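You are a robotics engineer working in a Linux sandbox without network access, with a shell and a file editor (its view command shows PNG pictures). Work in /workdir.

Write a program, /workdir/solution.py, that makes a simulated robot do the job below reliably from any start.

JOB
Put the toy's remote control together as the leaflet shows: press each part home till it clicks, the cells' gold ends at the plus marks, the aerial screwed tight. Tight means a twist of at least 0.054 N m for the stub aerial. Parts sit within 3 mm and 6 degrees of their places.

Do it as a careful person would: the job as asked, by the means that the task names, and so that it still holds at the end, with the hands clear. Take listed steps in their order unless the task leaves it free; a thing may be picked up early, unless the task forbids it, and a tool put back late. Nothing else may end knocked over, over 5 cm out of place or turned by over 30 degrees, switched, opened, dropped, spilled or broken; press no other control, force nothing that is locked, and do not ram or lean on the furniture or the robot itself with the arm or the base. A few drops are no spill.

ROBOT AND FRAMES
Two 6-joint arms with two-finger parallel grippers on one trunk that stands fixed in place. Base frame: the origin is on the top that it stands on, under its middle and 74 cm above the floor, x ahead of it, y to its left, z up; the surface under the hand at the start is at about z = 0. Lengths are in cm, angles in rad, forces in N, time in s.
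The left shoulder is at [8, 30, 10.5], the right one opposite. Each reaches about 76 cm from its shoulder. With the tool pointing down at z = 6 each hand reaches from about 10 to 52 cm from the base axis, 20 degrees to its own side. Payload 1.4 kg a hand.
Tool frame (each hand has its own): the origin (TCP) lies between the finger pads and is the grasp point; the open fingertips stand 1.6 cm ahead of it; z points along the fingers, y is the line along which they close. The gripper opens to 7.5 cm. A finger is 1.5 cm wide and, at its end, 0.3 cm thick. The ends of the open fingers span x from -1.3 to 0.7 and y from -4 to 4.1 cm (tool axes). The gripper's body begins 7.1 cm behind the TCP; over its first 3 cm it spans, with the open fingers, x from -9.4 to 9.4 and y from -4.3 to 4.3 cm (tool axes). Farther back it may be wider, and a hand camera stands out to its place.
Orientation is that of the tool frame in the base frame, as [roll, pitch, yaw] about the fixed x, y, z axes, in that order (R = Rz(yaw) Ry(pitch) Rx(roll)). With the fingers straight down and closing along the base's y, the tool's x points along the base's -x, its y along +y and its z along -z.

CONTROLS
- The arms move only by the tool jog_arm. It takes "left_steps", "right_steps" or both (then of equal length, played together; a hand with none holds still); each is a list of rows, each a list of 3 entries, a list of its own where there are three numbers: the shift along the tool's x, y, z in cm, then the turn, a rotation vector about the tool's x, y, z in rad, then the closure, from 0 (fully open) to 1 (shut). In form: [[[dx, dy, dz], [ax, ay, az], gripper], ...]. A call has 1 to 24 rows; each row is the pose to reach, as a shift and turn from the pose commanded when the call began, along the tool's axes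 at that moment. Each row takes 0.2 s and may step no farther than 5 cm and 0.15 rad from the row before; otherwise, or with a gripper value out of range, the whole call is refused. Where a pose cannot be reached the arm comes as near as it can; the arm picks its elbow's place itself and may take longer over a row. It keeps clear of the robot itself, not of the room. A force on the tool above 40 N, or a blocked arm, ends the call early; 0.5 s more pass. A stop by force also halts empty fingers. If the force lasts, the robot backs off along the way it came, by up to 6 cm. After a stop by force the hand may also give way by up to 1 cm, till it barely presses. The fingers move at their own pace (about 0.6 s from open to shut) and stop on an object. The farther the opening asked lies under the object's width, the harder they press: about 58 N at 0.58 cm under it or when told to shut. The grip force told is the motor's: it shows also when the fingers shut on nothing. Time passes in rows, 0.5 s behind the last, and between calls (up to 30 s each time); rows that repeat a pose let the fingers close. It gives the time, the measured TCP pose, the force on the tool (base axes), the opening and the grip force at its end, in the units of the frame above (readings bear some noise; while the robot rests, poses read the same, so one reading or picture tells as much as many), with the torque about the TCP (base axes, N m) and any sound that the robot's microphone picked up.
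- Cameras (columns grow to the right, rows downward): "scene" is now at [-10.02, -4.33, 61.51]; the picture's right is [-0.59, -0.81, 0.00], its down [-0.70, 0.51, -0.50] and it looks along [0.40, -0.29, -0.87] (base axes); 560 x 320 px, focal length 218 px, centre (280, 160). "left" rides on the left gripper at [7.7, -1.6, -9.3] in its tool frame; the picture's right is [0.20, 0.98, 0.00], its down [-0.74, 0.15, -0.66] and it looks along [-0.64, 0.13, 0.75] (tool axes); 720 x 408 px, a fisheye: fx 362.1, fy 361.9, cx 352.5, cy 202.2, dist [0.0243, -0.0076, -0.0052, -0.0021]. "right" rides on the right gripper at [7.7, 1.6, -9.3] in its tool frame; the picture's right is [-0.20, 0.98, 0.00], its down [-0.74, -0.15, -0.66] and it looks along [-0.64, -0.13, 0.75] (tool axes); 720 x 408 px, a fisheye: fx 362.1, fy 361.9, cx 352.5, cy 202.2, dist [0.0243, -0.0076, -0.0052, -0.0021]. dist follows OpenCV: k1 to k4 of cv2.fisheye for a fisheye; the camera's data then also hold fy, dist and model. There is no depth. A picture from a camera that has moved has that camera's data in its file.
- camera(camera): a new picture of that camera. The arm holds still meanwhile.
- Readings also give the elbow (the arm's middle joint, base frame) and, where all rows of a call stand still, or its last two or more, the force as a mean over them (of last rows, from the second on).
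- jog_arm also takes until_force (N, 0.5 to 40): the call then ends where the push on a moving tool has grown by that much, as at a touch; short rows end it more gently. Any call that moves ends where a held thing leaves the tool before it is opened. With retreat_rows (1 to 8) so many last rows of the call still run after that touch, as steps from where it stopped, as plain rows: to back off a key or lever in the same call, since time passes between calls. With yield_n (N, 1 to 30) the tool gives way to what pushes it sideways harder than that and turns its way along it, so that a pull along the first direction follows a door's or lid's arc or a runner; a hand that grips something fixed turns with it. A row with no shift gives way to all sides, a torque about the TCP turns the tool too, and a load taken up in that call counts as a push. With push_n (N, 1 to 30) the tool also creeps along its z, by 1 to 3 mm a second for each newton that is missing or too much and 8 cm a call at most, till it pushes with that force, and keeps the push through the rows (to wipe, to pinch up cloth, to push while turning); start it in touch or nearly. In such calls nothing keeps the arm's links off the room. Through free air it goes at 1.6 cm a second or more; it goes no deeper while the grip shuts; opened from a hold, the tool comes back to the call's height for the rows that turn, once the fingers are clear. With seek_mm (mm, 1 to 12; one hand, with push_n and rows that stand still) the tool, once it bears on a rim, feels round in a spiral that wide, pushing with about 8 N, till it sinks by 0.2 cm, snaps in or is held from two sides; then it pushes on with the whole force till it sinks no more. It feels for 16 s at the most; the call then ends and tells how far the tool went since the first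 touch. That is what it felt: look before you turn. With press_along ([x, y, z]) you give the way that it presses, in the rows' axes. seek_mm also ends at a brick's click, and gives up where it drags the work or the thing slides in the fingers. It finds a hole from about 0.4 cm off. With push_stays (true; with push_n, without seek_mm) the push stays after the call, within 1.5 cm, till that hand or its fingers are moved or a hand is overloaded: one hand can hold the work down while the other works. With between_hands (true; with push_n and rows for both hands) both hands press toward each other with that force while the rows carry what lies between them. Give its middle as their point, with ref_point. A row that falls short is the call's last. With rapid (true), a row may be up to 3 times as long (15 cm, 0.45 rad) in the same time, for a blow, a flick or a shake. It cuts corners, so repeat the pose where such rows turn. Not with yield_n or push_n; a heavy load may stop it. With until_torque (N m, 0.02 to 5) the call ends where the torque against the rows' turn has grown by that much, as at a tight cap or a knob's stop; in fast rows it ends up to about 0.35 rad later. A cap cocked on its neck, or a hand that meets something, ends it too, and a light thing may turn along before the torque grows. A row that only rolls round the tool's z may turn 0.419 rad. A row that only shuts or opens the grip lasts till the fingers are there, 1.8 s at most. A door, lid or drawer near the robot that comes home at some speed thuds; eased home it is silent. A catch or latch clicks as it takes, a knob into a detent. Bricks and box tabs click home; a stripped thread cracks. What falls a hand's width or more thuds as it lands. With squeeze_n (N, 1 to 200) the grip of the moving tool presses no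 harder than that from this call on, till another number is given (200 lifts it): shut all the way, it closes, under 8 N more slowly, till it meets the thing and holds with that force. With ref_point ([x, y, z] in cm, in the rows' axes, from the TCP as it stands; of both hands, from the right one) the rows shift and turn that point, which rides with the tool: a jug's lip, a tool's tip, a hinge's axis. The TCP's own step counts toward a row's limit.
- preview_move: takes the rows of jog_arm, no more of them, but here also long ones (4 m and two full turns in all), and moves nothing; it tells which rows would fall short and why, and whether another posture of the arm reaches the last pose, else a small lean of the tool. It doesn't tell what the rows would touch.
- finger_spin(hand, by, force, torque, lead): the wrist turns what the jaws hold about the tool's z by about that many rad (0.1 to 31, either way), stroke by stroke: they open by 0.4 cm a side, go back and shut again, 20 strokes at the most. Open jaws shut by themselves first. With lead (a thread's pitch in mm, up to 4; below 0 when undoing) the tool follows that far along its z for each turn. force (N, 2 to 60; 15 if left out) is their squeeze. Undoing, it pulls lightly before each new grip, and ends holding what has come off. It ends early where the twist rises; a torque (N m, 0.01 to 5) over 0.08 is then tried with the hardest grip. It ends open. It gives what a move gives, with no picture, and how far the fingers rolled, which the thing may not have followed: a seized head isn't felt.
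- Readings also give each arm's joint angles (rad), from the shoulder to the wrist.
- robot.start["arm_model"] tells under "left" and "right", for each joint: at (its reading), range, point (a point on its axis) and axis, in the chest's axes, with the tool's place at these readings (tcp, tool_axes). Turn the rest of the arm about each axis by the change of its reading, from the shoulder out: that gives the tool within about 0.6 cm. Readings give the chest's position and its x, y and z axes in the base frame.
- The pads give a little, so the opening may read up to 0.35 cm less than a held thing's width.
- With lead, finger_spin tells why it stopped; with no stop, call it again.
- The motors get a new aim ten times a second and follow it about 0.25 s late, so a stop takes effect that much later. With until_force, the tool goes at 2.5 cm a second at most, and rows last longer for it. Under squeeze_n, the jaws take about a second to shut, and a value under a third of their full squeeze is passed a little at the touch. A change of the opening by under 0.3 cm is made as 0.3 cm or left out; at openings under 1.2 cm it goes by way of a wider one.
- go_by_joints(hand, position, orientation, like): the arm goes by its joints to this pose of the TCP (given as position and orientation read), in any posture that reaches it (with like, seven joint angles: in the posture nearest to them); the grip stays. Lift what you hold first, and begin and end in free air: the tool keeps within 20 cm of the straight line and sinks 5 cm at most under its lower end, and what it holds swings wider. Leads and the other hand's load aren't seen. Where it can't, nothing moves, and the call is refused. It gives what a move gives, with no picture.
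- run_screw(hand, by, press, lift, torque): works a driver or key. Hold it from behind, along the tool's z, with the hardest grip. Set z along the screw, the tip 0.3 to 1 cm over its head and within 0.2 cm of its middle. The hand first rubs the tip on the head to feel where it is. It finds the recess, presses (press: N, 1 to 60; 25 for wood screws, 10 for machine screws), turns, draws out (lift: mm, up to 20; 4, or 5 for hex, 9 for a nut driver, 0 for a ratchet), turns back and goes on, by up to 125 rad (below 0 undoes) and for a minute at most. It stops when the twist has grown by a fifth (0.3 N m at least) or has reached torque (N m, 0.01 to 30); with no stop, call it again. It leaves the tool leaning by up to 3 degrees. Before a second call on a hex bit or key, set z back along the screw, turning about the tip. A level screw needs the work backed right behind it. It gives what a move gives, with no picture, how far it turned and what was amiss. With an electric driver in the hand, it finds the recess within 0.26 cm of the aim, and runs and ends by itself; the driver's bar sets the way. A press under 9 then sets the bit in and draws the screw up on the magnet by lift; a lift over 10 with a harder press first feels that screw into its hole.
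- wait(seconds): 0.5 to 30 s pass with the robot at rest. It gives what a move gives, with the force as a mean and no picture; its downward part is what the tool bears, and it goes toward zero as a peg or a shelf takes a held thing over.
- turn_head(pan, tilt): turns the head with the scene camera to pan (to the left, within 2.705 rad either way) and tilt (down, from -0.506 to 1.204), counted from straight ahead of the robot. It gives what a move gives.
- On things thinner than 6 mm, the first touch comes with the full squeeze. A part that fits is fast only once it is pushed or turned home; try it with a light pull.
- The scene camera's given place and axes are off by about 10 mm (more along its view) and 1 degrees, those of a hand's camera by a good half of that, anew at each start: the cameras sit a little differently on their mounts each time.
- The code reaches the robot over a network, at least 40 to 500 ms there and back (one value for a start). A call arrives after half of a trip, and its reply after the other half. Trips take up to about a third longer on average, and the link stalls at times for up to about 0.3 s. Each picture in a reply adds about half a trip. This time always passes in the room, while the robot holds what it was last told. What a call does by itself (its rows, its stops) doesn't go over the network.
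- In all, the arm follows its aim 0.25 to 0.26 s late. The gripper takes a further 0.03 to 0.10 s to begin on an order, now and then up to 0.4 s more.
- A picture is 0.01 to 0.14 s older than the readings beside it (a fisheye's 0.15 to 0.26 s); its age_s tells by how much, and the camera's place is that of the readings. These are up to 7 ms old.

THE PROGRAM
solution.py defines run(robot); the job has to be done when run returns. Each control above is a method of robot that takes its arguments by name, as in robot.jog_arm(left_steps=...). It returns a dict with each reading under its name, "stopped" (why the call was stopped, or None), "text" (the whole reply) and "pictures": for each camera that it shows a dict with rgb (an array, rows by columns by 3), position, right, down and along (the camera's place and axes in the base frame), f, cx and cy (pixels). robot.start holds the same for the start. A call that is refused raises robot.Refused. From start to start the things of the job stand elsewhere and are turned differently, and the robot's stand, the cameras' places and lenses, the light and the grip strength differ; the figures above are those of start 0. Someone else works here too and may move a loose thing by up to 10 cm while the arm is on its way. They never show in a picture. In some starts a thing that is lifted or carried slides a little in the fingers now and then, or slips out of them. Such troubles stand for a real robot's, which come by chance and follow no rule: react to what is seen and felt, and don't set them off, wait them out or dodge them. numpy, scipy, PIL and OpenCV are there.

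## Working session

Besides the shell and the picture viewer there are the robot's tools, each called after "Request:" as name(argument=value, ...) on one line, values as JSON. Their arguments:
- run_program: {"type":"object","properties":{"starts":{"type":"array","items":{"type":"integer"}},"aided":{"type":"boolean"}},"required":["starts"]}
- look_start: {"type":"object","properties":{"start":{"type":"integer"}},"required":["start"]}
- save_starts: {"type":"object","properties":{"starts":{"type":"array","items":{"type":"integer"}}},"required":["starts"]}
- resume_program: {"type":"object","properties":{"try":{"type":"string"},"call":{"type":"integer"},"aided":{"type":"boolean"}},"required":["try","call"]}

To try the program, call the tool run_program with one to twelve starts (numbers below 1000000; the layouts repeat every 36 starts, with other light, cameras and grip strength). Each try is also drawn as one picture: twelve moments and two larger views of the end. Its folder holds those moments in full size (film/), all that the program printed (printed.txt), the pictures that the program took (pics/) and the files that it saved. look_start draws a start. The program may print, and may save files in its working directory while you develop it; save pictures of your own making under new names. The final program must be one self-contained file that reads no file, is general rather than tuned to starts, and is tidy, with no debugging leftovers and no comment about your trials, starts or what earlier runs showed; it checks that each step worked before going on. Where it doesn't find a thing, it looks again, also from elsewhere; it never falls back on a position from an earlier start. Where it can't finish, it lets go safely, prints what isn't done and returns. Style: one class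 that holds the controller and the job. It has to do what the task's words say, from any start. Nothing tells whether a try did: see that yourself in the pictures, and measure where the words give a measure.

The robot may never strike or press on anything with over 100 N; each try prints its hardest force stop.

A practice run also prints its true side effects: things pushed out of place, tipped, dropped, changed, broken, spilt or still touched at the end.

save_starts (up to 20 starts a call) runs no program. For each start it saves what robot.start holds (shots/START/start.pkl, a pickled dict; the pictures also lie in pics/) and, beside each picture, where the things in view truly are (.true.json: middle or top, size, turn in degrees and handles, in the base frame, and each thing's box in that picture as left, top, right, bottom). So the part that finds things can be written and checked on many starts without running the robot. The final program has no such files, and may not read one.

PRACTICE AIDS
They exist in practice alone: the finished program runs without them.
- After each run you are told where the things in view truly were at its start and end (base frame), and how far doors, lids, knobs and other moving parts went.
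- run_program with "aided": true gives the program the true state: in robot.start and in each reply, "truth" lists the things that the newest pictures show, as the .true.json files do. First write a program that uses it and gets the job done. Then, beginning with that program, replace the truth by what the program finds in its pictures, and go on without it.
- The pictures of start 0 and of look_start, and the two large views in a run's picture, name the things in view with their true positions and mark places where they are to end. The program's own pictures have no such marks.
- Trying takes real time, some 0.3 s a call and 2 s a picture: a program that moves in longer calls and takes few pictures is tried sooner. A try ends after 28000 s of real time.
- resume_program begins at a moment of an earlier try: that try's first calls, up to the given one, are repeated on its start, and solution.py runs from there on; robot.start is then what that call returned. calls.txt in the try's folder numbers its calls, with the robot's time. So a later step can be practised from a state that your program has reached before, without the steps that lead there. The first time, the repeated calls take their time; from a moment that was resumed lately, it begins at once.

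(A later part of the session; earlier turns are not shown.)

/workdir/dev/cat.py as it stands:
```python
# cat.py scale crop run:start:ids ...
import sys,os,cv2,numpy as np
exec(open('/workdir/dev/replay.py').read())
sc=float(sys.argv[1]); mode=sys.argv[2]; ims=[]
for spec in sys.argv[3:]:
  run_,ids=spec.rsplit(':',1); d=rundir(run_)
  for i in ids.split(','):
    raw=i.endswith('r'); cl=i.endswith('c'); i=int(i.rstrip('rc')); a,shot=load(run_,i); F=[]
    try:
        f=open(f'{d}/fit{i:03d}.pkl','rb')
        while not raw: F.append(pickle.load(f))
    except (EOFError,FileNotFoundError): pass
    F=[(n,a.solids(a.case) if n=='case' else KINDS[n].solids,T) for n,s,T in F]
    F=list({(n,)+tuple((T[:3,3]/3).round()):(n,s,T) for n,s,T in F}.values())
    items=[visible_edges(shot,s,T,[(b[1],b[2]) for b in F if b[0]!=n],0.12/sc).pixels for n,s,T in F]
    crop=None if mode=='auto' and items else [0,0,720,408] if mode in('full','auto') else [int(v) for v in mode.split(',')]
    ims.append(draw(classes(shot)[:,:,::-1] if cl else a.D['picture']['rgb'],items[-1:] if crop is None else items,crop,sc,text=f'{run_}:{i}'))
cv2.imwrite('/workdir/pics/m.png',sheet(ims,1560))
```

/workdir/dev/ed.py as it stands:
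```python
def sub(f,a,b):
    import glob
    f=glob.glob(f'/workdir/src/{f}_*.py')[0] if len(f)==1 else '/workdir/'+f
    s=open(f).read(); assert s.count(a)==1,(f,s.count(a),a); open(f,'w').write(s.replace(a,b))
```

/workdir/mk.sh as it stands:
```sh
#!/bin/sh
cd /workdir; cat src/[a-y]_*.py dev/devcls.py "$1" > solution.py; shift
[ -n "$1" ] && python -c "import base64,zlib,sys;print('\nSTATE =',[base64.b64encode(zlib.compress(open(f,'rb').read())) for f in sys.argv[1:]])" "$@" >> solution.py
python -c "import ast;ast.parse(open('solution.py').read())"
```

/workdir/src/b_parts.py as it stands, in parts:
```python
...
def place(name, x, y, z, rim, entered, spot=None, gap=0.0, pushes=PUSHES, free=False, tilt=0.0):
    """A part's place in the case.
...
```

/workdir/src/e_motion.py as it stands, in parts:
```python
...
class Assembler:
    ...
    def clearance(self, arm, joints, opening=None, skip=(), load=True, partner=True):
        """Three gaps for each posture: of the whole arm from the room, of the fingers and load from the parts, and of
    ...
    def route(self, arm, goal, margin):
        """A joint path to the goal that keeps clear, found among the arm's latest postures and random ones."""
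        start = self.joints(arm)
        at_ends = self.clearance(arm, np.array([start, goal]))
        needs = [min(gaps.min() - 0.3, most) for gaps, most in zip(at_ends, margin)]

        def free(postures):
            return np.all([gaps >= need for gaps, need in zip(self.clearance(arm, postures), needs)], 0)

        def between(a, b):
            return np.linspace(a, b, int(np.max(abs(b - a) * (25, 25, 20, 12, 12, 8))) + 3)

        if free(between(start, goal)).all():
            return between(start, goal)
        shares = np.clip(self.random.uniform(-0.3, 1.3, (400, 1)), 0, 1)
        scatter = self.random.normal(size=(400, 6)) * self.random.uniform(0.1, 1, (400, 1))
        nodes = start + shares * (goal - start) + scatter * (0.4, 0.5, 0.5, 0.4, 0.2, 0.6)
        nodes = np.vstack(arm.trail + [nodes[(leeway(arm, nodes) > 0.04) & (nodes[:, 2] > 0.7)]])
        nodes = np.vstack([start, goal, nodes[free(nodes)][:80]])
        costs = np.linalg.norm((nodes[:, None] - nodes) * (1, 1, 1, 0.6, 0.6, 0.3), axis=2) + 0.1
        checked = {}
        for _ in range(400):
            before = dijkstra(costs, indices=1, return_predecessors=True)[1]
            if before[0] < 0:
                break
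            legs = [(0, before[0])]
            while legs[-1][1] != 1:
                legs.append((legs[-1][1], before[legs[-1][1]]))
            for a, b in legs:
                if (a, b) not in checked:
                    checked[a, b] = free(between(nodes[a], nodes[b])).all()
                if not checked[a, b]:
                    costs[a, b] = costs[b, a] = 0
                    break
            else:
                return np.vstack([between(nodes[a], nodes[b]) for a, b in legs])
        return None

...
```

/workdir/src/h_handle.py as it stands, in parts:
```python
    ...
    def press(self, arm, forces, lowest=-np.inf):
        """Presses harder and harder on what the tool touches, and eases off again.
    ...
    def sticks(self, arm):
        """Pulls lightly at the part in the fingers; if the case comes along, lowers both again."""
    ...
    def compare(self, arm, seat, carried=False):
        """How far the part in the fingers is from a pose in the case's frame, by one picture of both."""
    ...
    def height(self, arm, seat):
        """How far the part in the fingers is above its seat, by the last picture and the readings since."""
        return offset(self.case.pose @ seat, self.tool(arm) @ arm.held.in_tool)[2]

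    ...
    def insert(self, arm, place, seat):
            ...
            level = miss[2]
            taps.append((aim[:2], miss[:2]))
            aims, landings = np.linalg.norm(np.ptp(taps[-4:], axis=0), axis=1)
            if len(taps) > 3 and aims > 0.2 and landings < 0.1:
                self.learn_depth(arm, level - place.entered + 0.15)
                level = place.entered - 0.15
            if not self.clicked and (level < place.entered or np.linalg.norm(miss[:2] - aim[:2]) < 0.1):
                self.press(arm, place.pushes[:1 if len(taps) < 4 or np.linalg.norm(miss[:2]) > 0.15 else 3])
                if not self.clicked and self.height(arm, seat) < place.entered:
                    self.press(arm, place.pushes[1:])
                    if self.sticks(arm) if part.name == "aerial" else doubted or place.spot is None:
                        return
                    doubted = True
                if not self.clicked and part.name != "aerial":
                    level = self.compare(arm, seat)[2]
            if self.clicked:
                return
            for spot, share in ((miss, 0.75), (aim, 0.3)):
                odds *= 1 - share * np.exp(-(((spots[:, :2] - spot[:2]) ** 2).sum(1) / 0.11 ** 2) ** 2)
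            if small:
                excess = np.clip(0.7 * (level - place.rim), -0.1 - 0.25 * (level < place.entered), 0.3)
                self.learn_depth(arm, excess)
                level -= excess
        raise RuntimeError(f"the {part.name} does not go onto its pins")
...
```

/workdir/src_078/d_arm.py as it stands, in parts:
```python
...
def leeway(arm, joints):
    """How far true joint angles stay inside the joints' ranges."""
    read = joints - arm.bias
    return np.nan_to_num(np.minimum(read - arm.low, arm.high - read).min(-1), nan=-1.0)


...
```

```bash
cd /workdir && export OMP_NUM_THREADS=1 && python - <<'E'
exec(open('dev/ed.py').read())
sub('e','''        """A joint path to the goal that keeps clear, found among the arm's latest postures and random ones."""
''','''        """A joint path to the goal that keeps clear, found among the arm's latest postures and random ones.

        For each bearing of the arm the postures with the most room are kept, since these lead through narrows.
        """
''')
sub('e','''        def free(postures):
            return np.all([gaps >= need for gaps, need in zip(self.clearance(arm, postures), needs)], 0)
''','''        def spare(postures):
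            return np.min(np.transpose(self.clearance(arm, postures)) - needs, 1)
''')
sub('e','''        if free(between(start, goal)).all():
            return between(start, goal)
        shares = np.clip(self.random.uniform(-0.3, 1.3, (400, 1)), 0, 1)
        scatter = self.random.normal(size=(400, 6)) * self.random.uniform(0.1, 1, (400, 1))
        nodes = start + shares * (goal - start) + scatter * (0.4, 0.5, 0.5, 0.4, 0.2, 0.6)
        nodes = np.vstack(arm.trail + [nodes[(leeway(arm, nodes) > 0.04) & (nodes[:, 2] > 0.7)]])
        nodes = np.vstack([start, goal, nodes[free(nodes)][:80]])
''','''        if spare(between(start, goal)).min() >= 0:
            return between(start, goal)
        shares = np.clip(self.random.uniform(-0.3, 1.3, (2500, 1)), 0, 1)
        scatter = self.random.normal(size=(2500, 6)) * self.random.uniform(0.1, 1, (2500, 1))
        nodes = start + shares * (goal - start) + scatter * (0.4, 0.5, 0.5, 0.4, 0.2, 0.6)
        nodes = np.vstack(arm.trail + [nodes[(leeway(arm, nodes) > 0.04) & (nodes[:, 2] > 0.7)]])
        gaps = spare(nodes)
        nodes, gaps, bearings = nodes[gaps >= 0], gaps[gaps >= 0], np.round(nodes[gaps >= 0, 0] / 0.15)
        ranks = ((bearings[:, None] == bearings) & (gaps[:, None] < gaps)).sum(1)
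        nodes = np.vstack([start, goal, nodes[(ranks < 3) | (np.arange(len(nodes)) < 45)]])
''')
sub('e','checked[a, b] = free(between(nodes[a], nodes[b])).all()','checked[a, b] = spare(between(nodes[a], nodes[b])).min() >= 0')
E
sed -i '/if k==1080/,/^print/d' dev/t5.py; python dev/t5.py
```

```text
1047 [-144.  -11.  136.   70.   73.   47.] [[5.4 4.5 2.8]]
   0.0 [-83.  10. 115.  52.  67.  98.] [[3.8 3.2 6.6]] (48, array([1.5, 3.2, 2.3])) 20.3
   1.0 [-76.  43.  67.  87.  74.  42.] [[-0.9  1.7  9.9]] (60, array([-0.9,  1.7,  2.1])) 19.9
   3.1 [-45.  43.  67.  87. 106. -42.] [[ 5.5  3.2 14.5]] (61, array([1.2, 3.2, 1.5])) 24.6
   4.2 [-38.  10. 116.  51. 113. -99.] [[ 6.   3.  18.5]] (51, array([1.5, 3. , 2.6])) 18.5
1080 [ 36.  -7. 135.  74.  99. -23.] [[3.1 4.2 3.1]]
   0.0 [-83.  10. 115.  52.  67.  98.] [[3.7 3.2 6.5]] (57, array([1.5, 3.2, 1.5])) 16.7
   1.0 [-76.  43.  67.  87.  74.  41.] [[-0.8  1.7  9.8]] (54, array([-0.8,  1.7,  3.1])) 4.7
   3.1 [-45.  43.  68.  87. 106. -43.] [[ 5.5  3.2 14.6]] None 23.1
   4.2 [-38.   9. 116.  51. 113. -99.] [[ 5.9  3.  18.3]] (54, array([2.9, 3. , 3.1])) 9.1
1109 [ 48. -19. 138.  69.  97. -42.] [[3.9 4.1 3.9]]
   0.0 [-74.  10. 110.  56.  79. 107.] [[6.4 3.1 9.9]] (62, array([3.9, 3.1, 3.9])) 14.2
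   1.0 [-71.  31.  82.  75.  81.  49.] [[ 1.7  3.  13.2]] (62, array([1.7, 3. , 3.9])) 6.7
   2.1 [-60.  41.  66.  85.  90.  -0.] [[ 5.   2.8 10. ]] (62, array([3.9, 2.8, 3.9])) 11.0
   3.1 [-50.  31.  82.  75.  99. -49.] [[ 5.8  3.1 18.7]] (66, array([1.8, 3.1, 3.9])) 23.2
   4.2 [ -47.   10.  110.   56.  101. -107.] [[ 7.4  3.  18.9]] (53, array([3.2, 3. , 3.4])) 11.8
```

```bash
cd /workdir && cat dev/st.py | head -30; f(){ awk "/STEP $2 /,/DONE/" runs/080_start$1/log.txt | awk '/miss/{m=$0} /TAP/{t=$0; getline; sub(/ *miss/,"",m); sub(/.*F/,"F",t); print m, $0; next} /TROUBLE|plan|!!/{print}' | sed 's/  */ /g' | cut -c1-190; }; f 208 10; echo; f 207 6; echo; f 214 9
```

```text
# st.py runs... : taps / pushes / troubles per step
import sys,glob,re,collections
for r in sys.argv[1:]:
  for f in sorted(glob.glob(f'/workdir/runs/{int(r):03d}_*/log.txt')):
    out=[]; cur=None
    for l in open(f):
        if l.startswith('STEP'): cur=dict(n=' '.join(l.split()[2:-2]),t=0,p=0,x=0,r=0); out.append(cur); prev=''
        elif cur is None: continue
        elif l.startswith('   TAP'): cur['t']+=1
        elif l.startswith('   TROUBLE'): cur['x']+=1
        elif l.startswith('   hold'): cur['r']+=1
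        elif l.startswith('   touch') and prev.startswith('   tips'): cur['p']+=1
        if l.startswith(('   tips','   touch')): prev=l
    print(f.split('start')[1][:-8],' '.join(f"{c['n'][:3]}:{c['t']}"+(f"p{c['p']}" if c['p'] else '')+'!'*c['x'] for c in out if c['n'] not in('calibrate_camera','survey','take_stock','settle_case')))
 plan c405 ('face cover', 'right', (0.0), (0.0), None)
 c433 [-0.04, -0.05, 0.81] [-0.3, -2.3, 0.1] truth [([-0.02, 1.17, 3.0], [1.8, 4.2], 0, 3)]
 c436 [-0.1, 0.02, 0.29] [0.0, -2.6, -0.0] truth [([-0.02, 1.17, 2.5], [1.3, 3.7], 0, 4)]
 c439 [0.12, 0.0, 1.24] [-0.7, -3.2, 0.3] truth [([0.34, 1.19, 3.5], [1.9, 5.0], 0, 6)]
 c442 [-0.06, 0.07, 1.19] [0.7, -3.2, -0.0] truth [([0.17, 1.29, 3.5], [2.1, 4.9], 0, 5)]
 c445 [-0.05, 0.08, 1.11] [0.8, -5.1, -0.3] truth [([0.17, 1.29, 3.4], [1.9, 5.0], 0, 6)]
 c448 [0.16, -0.07, 1.12] [-0.1, -2.9, 0.3] truth [([0.43, 1.14, 3.5], [1.9, 5.0], 0, 6)]
 c451 [-0.0, -0.21, 1.09] [-0.8, -1.8, 0.2] truth [([0.24, 1.02, 3.5], [2.0, 5.0], 0, 6)]
 c454 [0.1, 0.07, 1.1] [2.6, -0.4, 0.2] truth [([0.48, 1.23, 3.5], [2.1, 5.0], 0, 6)]
 c459 [0.1, 0.08, 0.99] [2.5, -0.6, 0.2] truth [([0.48, 1.23, 3.4], [1.9, 5.0], 0, 6)]
 c462 [-0.21, -0.06, 1.01] [0.4, 0.1, 0.2] truth [([0.12, 1.2, 3.5], [1.9, 5.0], 0, 6)]
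 c465 [-0.41, -0.02, 0.73] [0.2, -0.4, 0.0] truth [([-0.11, 1.22, 3.2], [1.6, 4.7], 0, 6)]
 c468 [0.06, 0.11, 0.99] [0.2, -0.6, 0.2] truth [([0.3, 1.33, 3.4], [1.8, 5.0], 0, 7)]
 c471 [-0.13, 0.01, 1.03] [-0.2, -0.4, 0.3] truth [([0.14, 1.29, 3.5], [1.9, 5.0], 1, 6)]
 c474 [-0.04, 0.04, 1.02] [-0.7, -0.1, 0.1] truth [([0.23, 1.24, 3.5], [2.0, 5.0], 0, 6)]
 c477 [-0.01, -0.1, 1.04] [0.4, -0.1, 0.4] truth [([0.27, 1.11, 3.5], [2.0, 5.0], 0, 6)]
 c482 [-0.03, -0.06, 0.97] [0.7, -0.2, 0.2] truth [([0.32, 1.19, 3.4], [1.8, 5.0], 0, 6)]
 c485 [0.08, 0.06, 1.0] [0.1, -0.3, 0.2] truth [([0.46, 1.23, 3.5], [1.9, 5.0], 0, 6)]
 TROUBLE c485 the face cover does not go onto its pins
 plan c501 ('face cover', 'right', (1.0164681425663826), (0.0), None)
 c526 [0.06, -0.0, 0.13] [0.8, -0.5, -0.0] truth [([-0.04, 1.17, 2.2], [1.3, 3.0], 0, 3)]
 !! c530 None ['heard: snap']

 plan c119 ('lying switch', 'left', (1.896010469906309), (0.0), ([28., 0.]))
 plan c143 ('lying switch', 'left', (2.4205181819276342), (0.0), None)
 plan c164 ('switch', 'right', (0.397047724916377), (0.0), None)
 c192 [-0.1, 0.13, 0.65] [-0.3, 0.0, -0.5] truth [([3.88, 1.08, 3.2], [1.8, 4.6], 90, 1)]
 c195 [0.12, -0.0, 0.57] [-0.0, -0.2, -0.3] truth [([4.0, 1.27, 3.2], [1.9, 4.6], 90, 1)]
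 c198 [-0.1, -0.02, 0.54] [-0.3, -0.2, 0.0] truth [([4.01, 1.05, 3.2], [1.9, 4.6], 90, 1)]
 c201 [-0.02, -0.09, 0.41] [0.3, -0.4, 0.1] truth [([4.1, 1.1, 3.1], [1.7, 4.4], 91, 1)]
 c204 [0.09, -0.06, 0.62] [0.2, 0.2, 0.5] truth [([4.03, 1.25, 3.2], [1.8, 4.6], 92, 1)]
 c207 [0.05, 0.08, 0.56] [-0.2, -0.3, 0.0] truth [([3.86, 1.15, 3.2], [1.8, 4.6], 91, 1)]
 c212 [0.05, 0.08, 0.57] [-0.8, -0.4, -0.3] truth [([3.86, 1.15, 3.2], [1.8, 4.6], 91, 2)]
 c215 [-0.17, -0.07, 0.56] [-0.2, 0.2, 0.3] truth [([4.05, 1.03, 3.2], [1.9, 4.6], 91, 1)]
 c218 [-0.03, -0.16, 0.55] [0.7, 0.1, -0.2] truth [([4.22, 1.13, 3.2], [1.8, 4.6], 91, 1)]
 c221 [-0.03, -0.16, 0.55] [0.9, -0.0, -0.1] truth [([4.22, 1.13, 3.2], [1.8, 4.6], 91, 1)]
 c224 [0.07, 0.14, 0.54] [0.2, -0.0, -0.1] truth [([3.89, 1.29, 3.2], [1.8, 4.6], 91, 1)]
 c227 [0.07, 0.13, 0.54] [-0.2, -0.2, -0.1] truth [([3.89, 1.29, 3.2], [1.8, 4.6], 91, 1)]
 c230 [0.0, -0.06, 0.18] [0.3, 0.3, 0.1] truth [([4.08, 1.17, 2.8], [1.4, 4.2], 91, 2)]
 !! c232 None ['heard: snap']

 plan c307 ('module', 'right', (0.6000000000000001), (0.0), None)
 !! c309 None ['every row is in reach']
 c334 [-0.05, 0.1, 0.46] [0.1, -0.2, -0.3] truth [([-2.0, 1.27, 2.3], [1.9, 2.8], -180, 0)]
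 c337 [-0.22, -0.16, 0.56] [-0.2, 0.3, 0.6] truth [([-2.16, 0.95, 2.3], [1.9, 2.8], -179, 1)]
 c340 [-0.1, -0.13, 0.55] [-0.1, -0.1, 0.1] truth [([-2.08, 1.0, 2.3], [1.9, 2.8], -180, 1)]
 c343 [0.07, 0.11, 0.56] [0.3, 0.3, -0.3] truth [([-1.78, 1.28, 2.3], [1.8, 2.8], -180, 1)]
 c346 [0.19, -0.14, 0.56] [-0.2, -0.1, -0.1] truth [([-1.63, 1.02, 2.3], [1.9, 2.8], -180, 1)]
 c349 [-0.07, 0.12, 0.56] [0.2, -0.1, 0.0] truth [([-1.92, 1.32, 2.3], [1.9, 2.8], -179, 1)]
 c352 [-0.12, -0.12, 0.57] [0.1, 0.3, 0.2] truth [([-1.99, 1.05, 2.3], [1.9, 2.8], -179, 1)]
 c355 [0.19, -0.0, 0.55] [0.0, -0.0, -0.1] truth [([-1.73, 1.2, 2.3], [1.9, 2.8], -180, 1)]
 c358 [-0.13, -0.07, 0.56] [-0.1, 0.1, -0.1] truth [([-2.04, 1.13, 2.3], [1.9, 2.8], -180, 1)]
 c363 [-0.13, -0.06, 0.57] [0.2, 0.3, -0.1] truth [([-1.99, 1.05, 2.3], [1.9, 2.8], -180, 1)]
 c366 [0.17, -0.25, 0.55] [-0.0, -0.6, 0.1] truth [([-1.67, 0.89, 2.3], [1.9, 2.8], -180, 0)]
 c369 [0.13, -0.16, 0.56] [-0.1, -0.3, 0.0] truth [([-1.72, 0.97, 2.3], [1.9, 2.8], -180, 0)]
 c373 [-0.01, 0.06, 0.16] [-0.1, -0.7, -0.0] truth [([-1.95, 1.18, 1.9], [1.5, 2.4], -180, 1)]
 !! c375 None ['heard: snap']
```

```bash
cd /workdir && awk '/ c42[6-9]| c43[0-9]| 42[6-9] | 43[0-9] | c44[0-2]| 44[0-2] /' runs/080_start208/log.txt | cut -c1-170; python dev/cat.py 1.2 auto 80:208:433 80:208:436 80:208:439 80:208:465
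```

```text
 loc 427 r case q0.95 s0.48 n567 [25.81, -6.15, 0.1, -0.12, -0.44, -149.84] e0.2 0.2s
 held 427 face cover () q0.64 s0.52 n292 d [-0.02, -0.0, 0.02] [-0.5, -0.1, -0.1] open 3.75
 held 427 face cover (True,) q0.79 s0.57 n391 d [0.2, 0.02, -0.29] [0.9, 1.7, -0.2] open 3.75
   miss c427 [-0.05, -0.11, 0.28] [-0.5, 0.2, 0.0]
 loc 429 r case q0.95 s0.53 n589 [25.85, -6.18, 0.09, 0.08, -0.44, -149.77] e0.2 0.1s
 held 429 face cover () q0.65 s0.55 n298 d [-0.0, -0.0, -0.01] [-0.0, 0.0, -0.0] open 3.75
 held 429 face cover (True,) q0.80 s0.59 n397 d [0.21, 0.02, -0.31] [1.4, 1.7, -0.2] open 3.75
   miss c429 [0.07, -0.05, 0.04] [-0.3, 0.1, 0.1]
   touch c432 -0.04 1.11 1.97 -0.27 0.14 -0.01 F 0.6 0.3 0.3 o 3.75
 loc 433 r case q0.93 s0.47 n570 [25.82, -6.18, 0.06, 0.08, -0.36, -149.94] e0.2 0.2s
 held 433 face cover () q0.62 s0.54 n277 d [0.03, -0.0, -0.01] [-0.1, 2.4, 0.1] open 3.75
 held 433 face cover (True,) q0.83 s0.59 n410 d [0.25, 0.03, -0.36] [1.0, 3.9, -0.2] open 3.75
   miss c433 [-0.04, -0.05, 0.81] [-0.3, -2.3, 0.1]
   TAP c433 -0.04 1.13 2.01 -0.34 -2.31 0.08 F 0.6 0.3 0.3 o 3.75
   press c434 -0.1 1.22 1.38 0.19 -2.53 -0.06 F -0.6 -0.7 4.4 o 3.75
   press c435 -0.05 1.22 1.55 0.08 -2.71 -0.05 F -0.1 0.3 -0.1 o 3.75
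 loc 436 r case q0.94 s0.44 n596 [25.79, -6.22, 0.13, 0.09, -0.29, -150.0] e0.3 0.2s
 held 436 face cover () q0.63 s0.56 n283 d [0.0, -0.0, 0.0] [-0.0, -0.2, 0.0] open 3.75
 held 436 face cover (True,) q0.80 s0.55 n400 d [0.22, 0.03, -0.34] [1.2, 1.4, -0.3] open 3.75
   miss c436 [-0.1, 0.02, 0.29] [0.0, -2.6, -0.0]
   TAP c436 -0.1 1.2 1.49 0.02 -2.58 -0.0 F -0.1 0.3 -0.1 o 3.75
   touch c438 0.1 1.18 2.31 -0.22 0.17 0.05 F 0.9 1.2 4.0 o 3.75
 loc 439 r case q0.92 s0.48 n607 [25.79, -6.2, 0.0, -0.11, -0.31, -150.08] e0.3 0.2s
 held 439 face cover () q0.51 s0.50 n237 d [0.01, 0.01, 0.0] [-0.7, 3.3, -0.2] open 3.75
 held 439 face cover (True,) q0.75 s0.58 n387 d [0.31, 0.04, -0.41] [1.1, 6.1, -0.3] open 3.75
   miss c439 [0.12, 0.0, 1.24] [-0.7, -3.2, 0.3]
   TAP c439 0.12 1.18 2.44 -0.73 -3.16 0.31 F 0.9 1.2 4.0 o 3.75
   touch c441 -0.06 1.22 2.48 0.01 0.07 0.22 F 1.4 0.3 4.4 o 3.75
 loc 442 r case q0.93 s0.55 n652 [25.75, -6.21, 0.08, -0.16, -0.46, -150.15] e0.2 0.1s
 held 442 face cover () q0.50 s0.46 n238 d [0.03, -0.02, 0.01] [0.7, 3.4, 0.2] open 3.75
 held 442 face cover (True,) q0.78 s0.57 n418 d [0.34, 0.02, -0.43] [1.6, 5.8, -0.2] open 3.75
   miss c442 [-0.06, 0.07, 1.19] [0.7, -3.2, -0.0]
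   TAP c442 -0.06 1.25 2.39 0.75 -3.18 -0.06 F 1.4 0.3 4.4 o 3.75
```

View /workdir/pics/m.png

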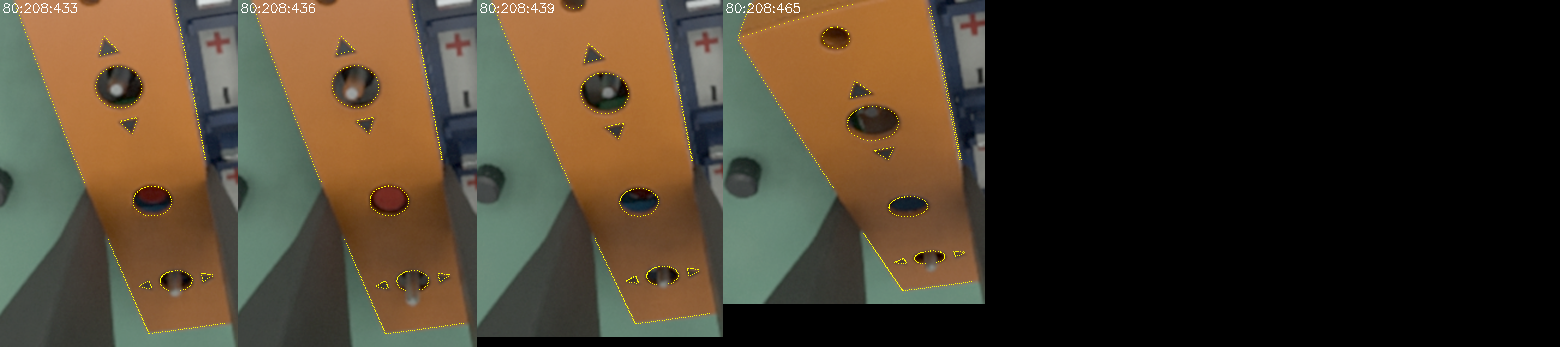

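```bash
cd /workdir && export OMP_NUM_THREADS=1 && python - <<'E'
exec(open('dev/ed.py').read())
sub('h','''                if not self.clicked and self.height(arm, seat) < place.entered:
                    self.press(arm, place.pushes[1:])
                    if self.sticks(arm) if part.name == "aerial" else doubted or place.spot is None:
                        return
                    doubted = True
                if not self.clicked and part.name != "aerial":
                    level = self.compare(arm, seat)[2]
''','''                sunk = self.height(arm, seat) < place.entered
                if not (self.clicked or sunk or part.name == "aerial"):
                    level = self.compare(arm, seat)[2]
                    sunk = level < place.entered
                if sunk and not self.clicked:
                    self.press(arm, place.pushes[1:])
                    if self.sticks(arm) if part.name == "aerial" else doubted or place.spot is None:
                        return
                    doubted = True
                    if not (self.clicked or part.name == "aerial"):
                        level = self.compare(arm, seat)[2]
''')
E
sed -n '/def insert/,/def lay_on/p' src/h_handle.py; awk '/STEP 14/,/STEP 15/' runs/080_start210/log.txt | grep -E "plan|TROUBLE|!!| case " | cut -c1-200 | head; awk '/STEP 13/,/STEP 14/' runs/080_start211/log.txt | grep -E "plan|TROUBLE|!!| case " | cut -c1-200 | head -8; grep " case q" runs/080_start213/log.txt | awk '{print $2,$8,$9,$13}' | awk 'NR%12==0' | tr '\n' ';'
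```

```text
    def insert(self, arm, place, seat):
        """Taps the part on its place till it sinks onto its pins, and presses it.

        The picture tells little of a small part's depth; its landings beside the pins do. A part that lands on the
        same spot wherever it is aimed is led there by its pins.
        """
        part, small = arm.held, arm.held.kind.high[0] < 2
        spots = lattice(np.eye(3), (0.4, 0.4, 0), (16, 16, 0))
        odds = (1 + (spots ** 2).sum(1) / 0.15 ** 2) ** -2.5
        if place.spot is None:
            beside = 0.45 * part.in_tool[1, :3] * (1, 1, 0) + (place.rim - 0.2) * EZ
            self.learn_depth(arm, np.clip(self.tap(arm, seat, beside)[2] - place.rim, -0.3, 0.6))
        level, taps, doubted = place.rim - 0.2, [], not small
        while len(taps) < 12:
            aim = spots[(np.exp(-((spots[:, None] - spots) ** 2).sum(2) / 0.1 ** 2) @ odds).argmax()]
            miss = self.tap(arm, seat, aim + min(level, place.rim) * EZ)
            level = miss[2]
            taps.append((aim[:2], miss[:2]))
            aims, landings = np.linalg.norm(np.ptp(taps[-4:], axis=0), axis=1)
            if len(taps) > 3 and aims > 0.2 and landings < 0.1:
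                self.learn_depth(arm, level - place.entered + 0.15)
                level = place.entered - 0.15
            if not self.clicked and (level < place.entered or np.linalg.norm(miss[:2] - aim[:2]) < 0.1):
                self.press(arm, place.pushes[:1 if len(taps) < 4 or np.linalg.norm(miss[:2]) > 0.15 else 3])
                sunk = self.height(arm, seat) < place.entered
                if not (self.clicked or sunk or part.name == "aerial"):
                    level = self.compare(arm, seat)[2]
                    sunk = level < place.entered
                if sunk and not self.clicked:
                    self.press(arm, place.pushes[1:])
                    if self.sticks(arm) if part.name == "aerial" else doubted or place.spot is None:
                        return
                    doubted = True
                    if not (self.clicked or part.name == "aerial"):
                        level = self.compare(arm, seat)[2]
            if self.clicked:
                return
            for spot, share in ((miss, 0.75), (aim, 0.3)):
                odds *= 1 - share * np.exp(-(((spots[:, :2] - spot[:2]) ** 2).sum(1) / 0.11 ** 2) ** 2)
            if small:
                excess = np.clip(0.7 * (level - place.rim), -0.1 - 0.25 * (level < place.entered), 0.3)
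                self.learn_depth(arm, excess)
                level -= excess
        raise RuntimeError(f"the {part.name} does not go onto its pins")

    def lay_on(self, arm, place, seat):
   plan c769 ('cell', 'left', (1.6172553038981383), (0.0), ([32.,  6.]))
   !! c771 None ['every row is in reach']
   plan c791 ('cell', 'left', (0.6851768547425103), (0.0), None)
 loc 808 l case q0.76 s0.57 n1128 [22.81, -4.88, 0.26, -0.36, 0.01, -7.2] e0.3 0.4s
   TROUBLE c808 a pose is out of reach
 loc 821 r case q0.78 s0.63 n1323 [22.64, -4.65, 0.16, 0.09, 0.36, -6.46] e0.3 0.3s
 loc 823 r case q0.73 s0.62 n970 [22.91, -4.81, 0.08, 0.0, -0.15, -7.11] e0.2 0.3s
   plan c823 ('cell', 'right', (2.0166791588079596), (0.04177023372935849), None)
 loc 841 r case q0.74 s0.58 n1039 [22.88, -4.53, 0.32, 0.2, -0.45, -6.45] e0.1 0.3s
 loc 843 r case q0.68 s0.55 n1026 [22.98, -4.56, 0.32, 0.47, -0.33, -6.69] e0.1 0.4s
   plan c457 ('aerial', 'right', (1.4776338631865058), (0.15280244880344052), None)
 loc 476 r case q0.83 s0.59 n1567 [18.13, 8.51, 0.33, 0.04, 0.39, -30.68] e0.8 0.2s
 loc 478 r case q0.79 s0.57 n1728 [18.09, 8.53, 0.33, 0.13, 0.35, -30.86] e0.8 0.2s
 loc 480 r case q0.76 s0.53 n1751 [18.03, 8.51, 0.45, -1.69, 0.36, -31.35] e0.9 0.2s
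   TROUBLE c480 a pose is out of reach
 loc 489 l case q0.81 s0.54 n1348 [18.39, 8.6, 0.1, -0.56, 1.24, -32.12] e0.4 0.3s
 loc 492 l case q0.72 s0.55 n907 [18.55, 8.34, 0.08, -0.69, 0.23, -31.73] e0.3 0.5s
 loc 499 l case q0.71 s0.64 n1608 [18.48, 8.32, 0.08, -0.65, 0.14, -31.88] e0.4 0.6s
76 [35.35, -0.87, 18.37];188 [14.31, -0.01, 90.1];266 [14.11, 0.11, 89.93];346 [14.24, 0.13, 89.9];422 [14.08, 0.28, 89.73];475 [14.15, 0.1, 89.69];618 [13.19, 0.21, 86.06];854 [12.15, 0.68, 79.7];941 [12.01, 0.75, 76.27];998 [11.79, 0.54, 76.48];
```

```bash
cd /workdir && grep -H -A12 "   SLIP" runs/*/log.txt | grep -E "SLIP|LANDED" | sed 's/runs\///; s/\/log.txt//; s/  */ /g' | cut -c1-150 | tail -60; ls runs | cut -c1-3 | uniq -c | awk '$1>5{printf "%s:%s ",$2,$1}'
```

```text
042_start108: SLIP face cover [27.7, -44.64, 5.01, 0.35, -0.85, -112.32] since grip 4.4
042_start108- LANDED [([27.8, -46.8, 0.7], [0.0, 1.4], -125.0, 0)]
042_start111: SLIP case [28.51, -9.69, 4.74, 0.0, 0.04, 101.96] since grip 2.6
042_start111- LANDED [([28.2, -9.0, 1.7], [0.0, 3.4], 104.0, 0)]
042_start112: SLIP lying switch [15.9, -36.26, 5.61, 0.89, -0.71, -156.54] since grip 6.4
042_start112- LANDED [([15.5, -36.6, 1.0], [0.0, 2.0], -171.0, 90), ([13.2, -44.1, 1.0], [0.0, 2.0], 174.0, 90)]
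042_start117: SLIP board [37.69, 23.64, 11.9, 6.91, -11.68, -48.52] since grip 4.1
042_start117- LANDED [([38.6, 31.0, 1.0], [0.0, 2.0], -63.0, 4)]
045_start127: SLIP lying switch [23.67, -21.74, 5.39, -55.25, 1.54, -175.33] since grip 5.3
045_start127- LANDED [([14.9, -23.3, 1.0], [0.0, 2.0], -101.0, 90), ([26.3, -20.5, 1.0], [0.0, 2.0], 63.0, 90)]
045_start127: SLIP aerial [34.92, 13.25, 7.6, -0.29, -3.78, 15.99] since grip 5.6
045_start127- LANDED [([33.8, 12.6, 0.6], [-0.4, 1.5], -41.0, 94)]
045_start128: SLIP switch [30.34, -2.8, 6.33, -0.07, -0.09, 61.87] since grip 5.5
045_start128- LANDED [([29.5, -1.7, 3.6], [2.3, 5.0], 73.0, 0)]
047_start132: SLIP module [18.11, -65.62, 4.09, 2.49, 0.95, 73.11] since grip 1.8
047_start132- LANDED [([18.7, -65.0, 0.5], [0.0, 0.9], 74.0, 0)]
047_start138: SLIP cell [12.93, 9.88, 6.47, -1.09, -7.92, 55.72] since grip 3.2
047_start138- LANDED [([6.8, 14.4, 0.7], [-0.1, 1.5], 58.0, 6)]
047_start138: SLIP cell [36.85, 21.53, 4.73, -0.26, -2.94, -146.42] since grip 1.5
047_start138- LANDED [([36.4, 19.8, 0.7], [-0.3, 1.7], -150.0, 44)]
047_start143: SLIP battery cover [14.03, 6.09, 4.27, -1.12, 1.01, -59.69] since grip 1.8
047_start143- LANDED [([15.1, 5.9, 0.6], [0.0, 1.2], 123.0, 0)]
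048_start151: SLIP battery cover [38.6, -1.84, 4.82, 0.05, 0.37, 77.65] since grip 1.6
048_start151- LANDED [([39.6, -2.2, 0.6], [0.0, 1.2], -105.0, 0)]
048_start152: SLIP battery cover [36.04, 10.65, 9.18, 0.01, 16.64, -37.25] since grip 13.0
048_start152- LANDED [([35.5, 16.6, 0.9], [0.0, 1.9], 136.0, 3)]
048_start155: SLIP face cover [31.28, -32.47, 4.04, -0.11, 1.18, 16.16] since grip 1.3
048_start155- LANDED [([31.5, -32.3, 0.7], [0.0, 1.4], 16.0, 0)]
049_start156: SLIP switch [26.86, -1.62, 3.9, -0.39, -0.35, -149.64] since grip 7.1
049_start156- LANDED [([20.0, -5.9, 2.7], [1.4, 4.1], -150.0, 0), ([27.0, -1.5, 3.2], [1.9, 4.6], -150.0, 0)]
049_start165: SLIP module [25.53, -16.33, 4.19, 0.44, -0.41, 63.02] since grip 1.3
049_start165- LANDED [([25.6, -16.2, 0.5], [0.0, 0.9], 62.0, 0)]
049_start165: SLIP cell [28.98, 5.6, 5.62, 0.08, 0.01, 55.14] since grip 4.0
049_start165- LANDED [([27.8, 12.0, 1.3], [0.3, 2.3], 48.0, 34), ([20.2, -0.1, 1.3], [0.5, 2.2], 91.0, 19)]
049_start166: SLIP switch [24.54, -12.14, 5.67, 0.11, 0.21, -20.6] since grip 5.1
049_start166- LANDED [([29.2, -5.7, 2.7], [1.4, 4.1], -121.0, 0), ([20.5, -10.2, 0.7], [-0.7, 2.2], -169.0, 115)]
049_start166: SLIP propped switch [17.39, 18.22, 3.53, 0.2, -1.96, 149.18] since grip 2.0
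049_start166- LANDED [([17.6, 18.1, 1.0], [0.0, 2.0], 149.0, 90)]
049_start166: SLIP knob [24.69, -21.45, 7.78, 4.52, -17.28, 94.97] since grip 13.4
049_start166- LANDED [([23.7, -22.9, 0.6], [0.0, 1.2], 141.0, 180)]
060_start170: SLIP case [20.56, -0.74, 6.06, 0.52, 2.2, -98.92] since grip 13.9
060_start173: SLIP case [18.87, 10.19, 4.86, -0.29, -1.27, 62.88] since grip 2.4
060_start173- LANDED [([19.1, 10.3, 1.7], [0.0, 3.4], 63.0, 0)]
060_start173: SLIP board [31.53, 30.84, 5.67, -1.24, 0.23, -93.71] since grip 1.5
060_start173- LANDED [([31.6, 30.6, 2.0], [1.5, 2.6], -94.0, 0)]
060_start175: SLIP cell [30.81, 10.71, 5.56, -6.27, -3.02, 170.42] since grip 3.4
060_start175- LANDED [([32.4, 12.2, 0.7], [-0.1, 1.5], -176.0, 10)]
075_start161: SLIP battery cover [7.29, -12.69, 4.78, -0.02, 1.36, -43.88] since grip 3.8
075_start161- LANDED [([7.9, -13.8, 0.6], [0.0, 1.2], 136.0, 0)]
078_start201: SLIP switch [15.91, -20.01, 4.45, -0.46, 1.14, 29.84] since grip 2.2
078_start201- LANDED [([16.1, -19.7, 1.4], [0.0, 2.7], 29.0, 0)]
078_start201: SLIP cell [27.71, -0.69, 4.67, -0.36, 3.71, 29.98] since grip 1.7
078_start201- LANDED [([28.1, -0.7, 0.7], [-0.1, 1.5], 30.0, 12), ([20.5, 0.2, 1.3], [0.4, 2.2], 94.0, 19)]
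078_start203: SLIP board [15.43, -7.15, 3.11, -0.92, 1.12, 29.83] since grip 13.2
078_start203- LANDED [([15.8, -6.6, 1.9], [1.3, 2.4], 30.0, 0)]
008:6 041:12 042:12 045:12 047:12 048:12 049:12 060:12 061:12 078:12 080:12 
```

```bash
cd /workdir && export OMP_NUM_THREADS=1 && cat dev/smoke.sh; timeout 500 dev/smoke.sh 3 2>&1 | tail -5; ./mk.sh dev/none.py
```

```text
#!/bin/bash
cd /workdir; export OMP_NUM_THREADS=1
for s in "$@"; do timeout 560 python dev/mock.py $s > /tmp/m$s.txt 2>&1 & done; wait
for s in "$@"; do tail -4 /tmp/m$s.txt | cut -c1-200; grep -h "TROUBLE\|  at \|Error" /tmp/mock/$s/log.txt | cut -c1-150 | head -12; done
mock 3 done in 171 s; robot time 955
   TROUBLE c223 the lying switch has been moved
      at pick:1693 < fetch:1609 < stand_up:2289 < bring:2302 < fit_part:2383
   TROUBLE c589 the aerial does not go onto its pins
      at insert:1872 < bring:2307 < fit_part:2383
```

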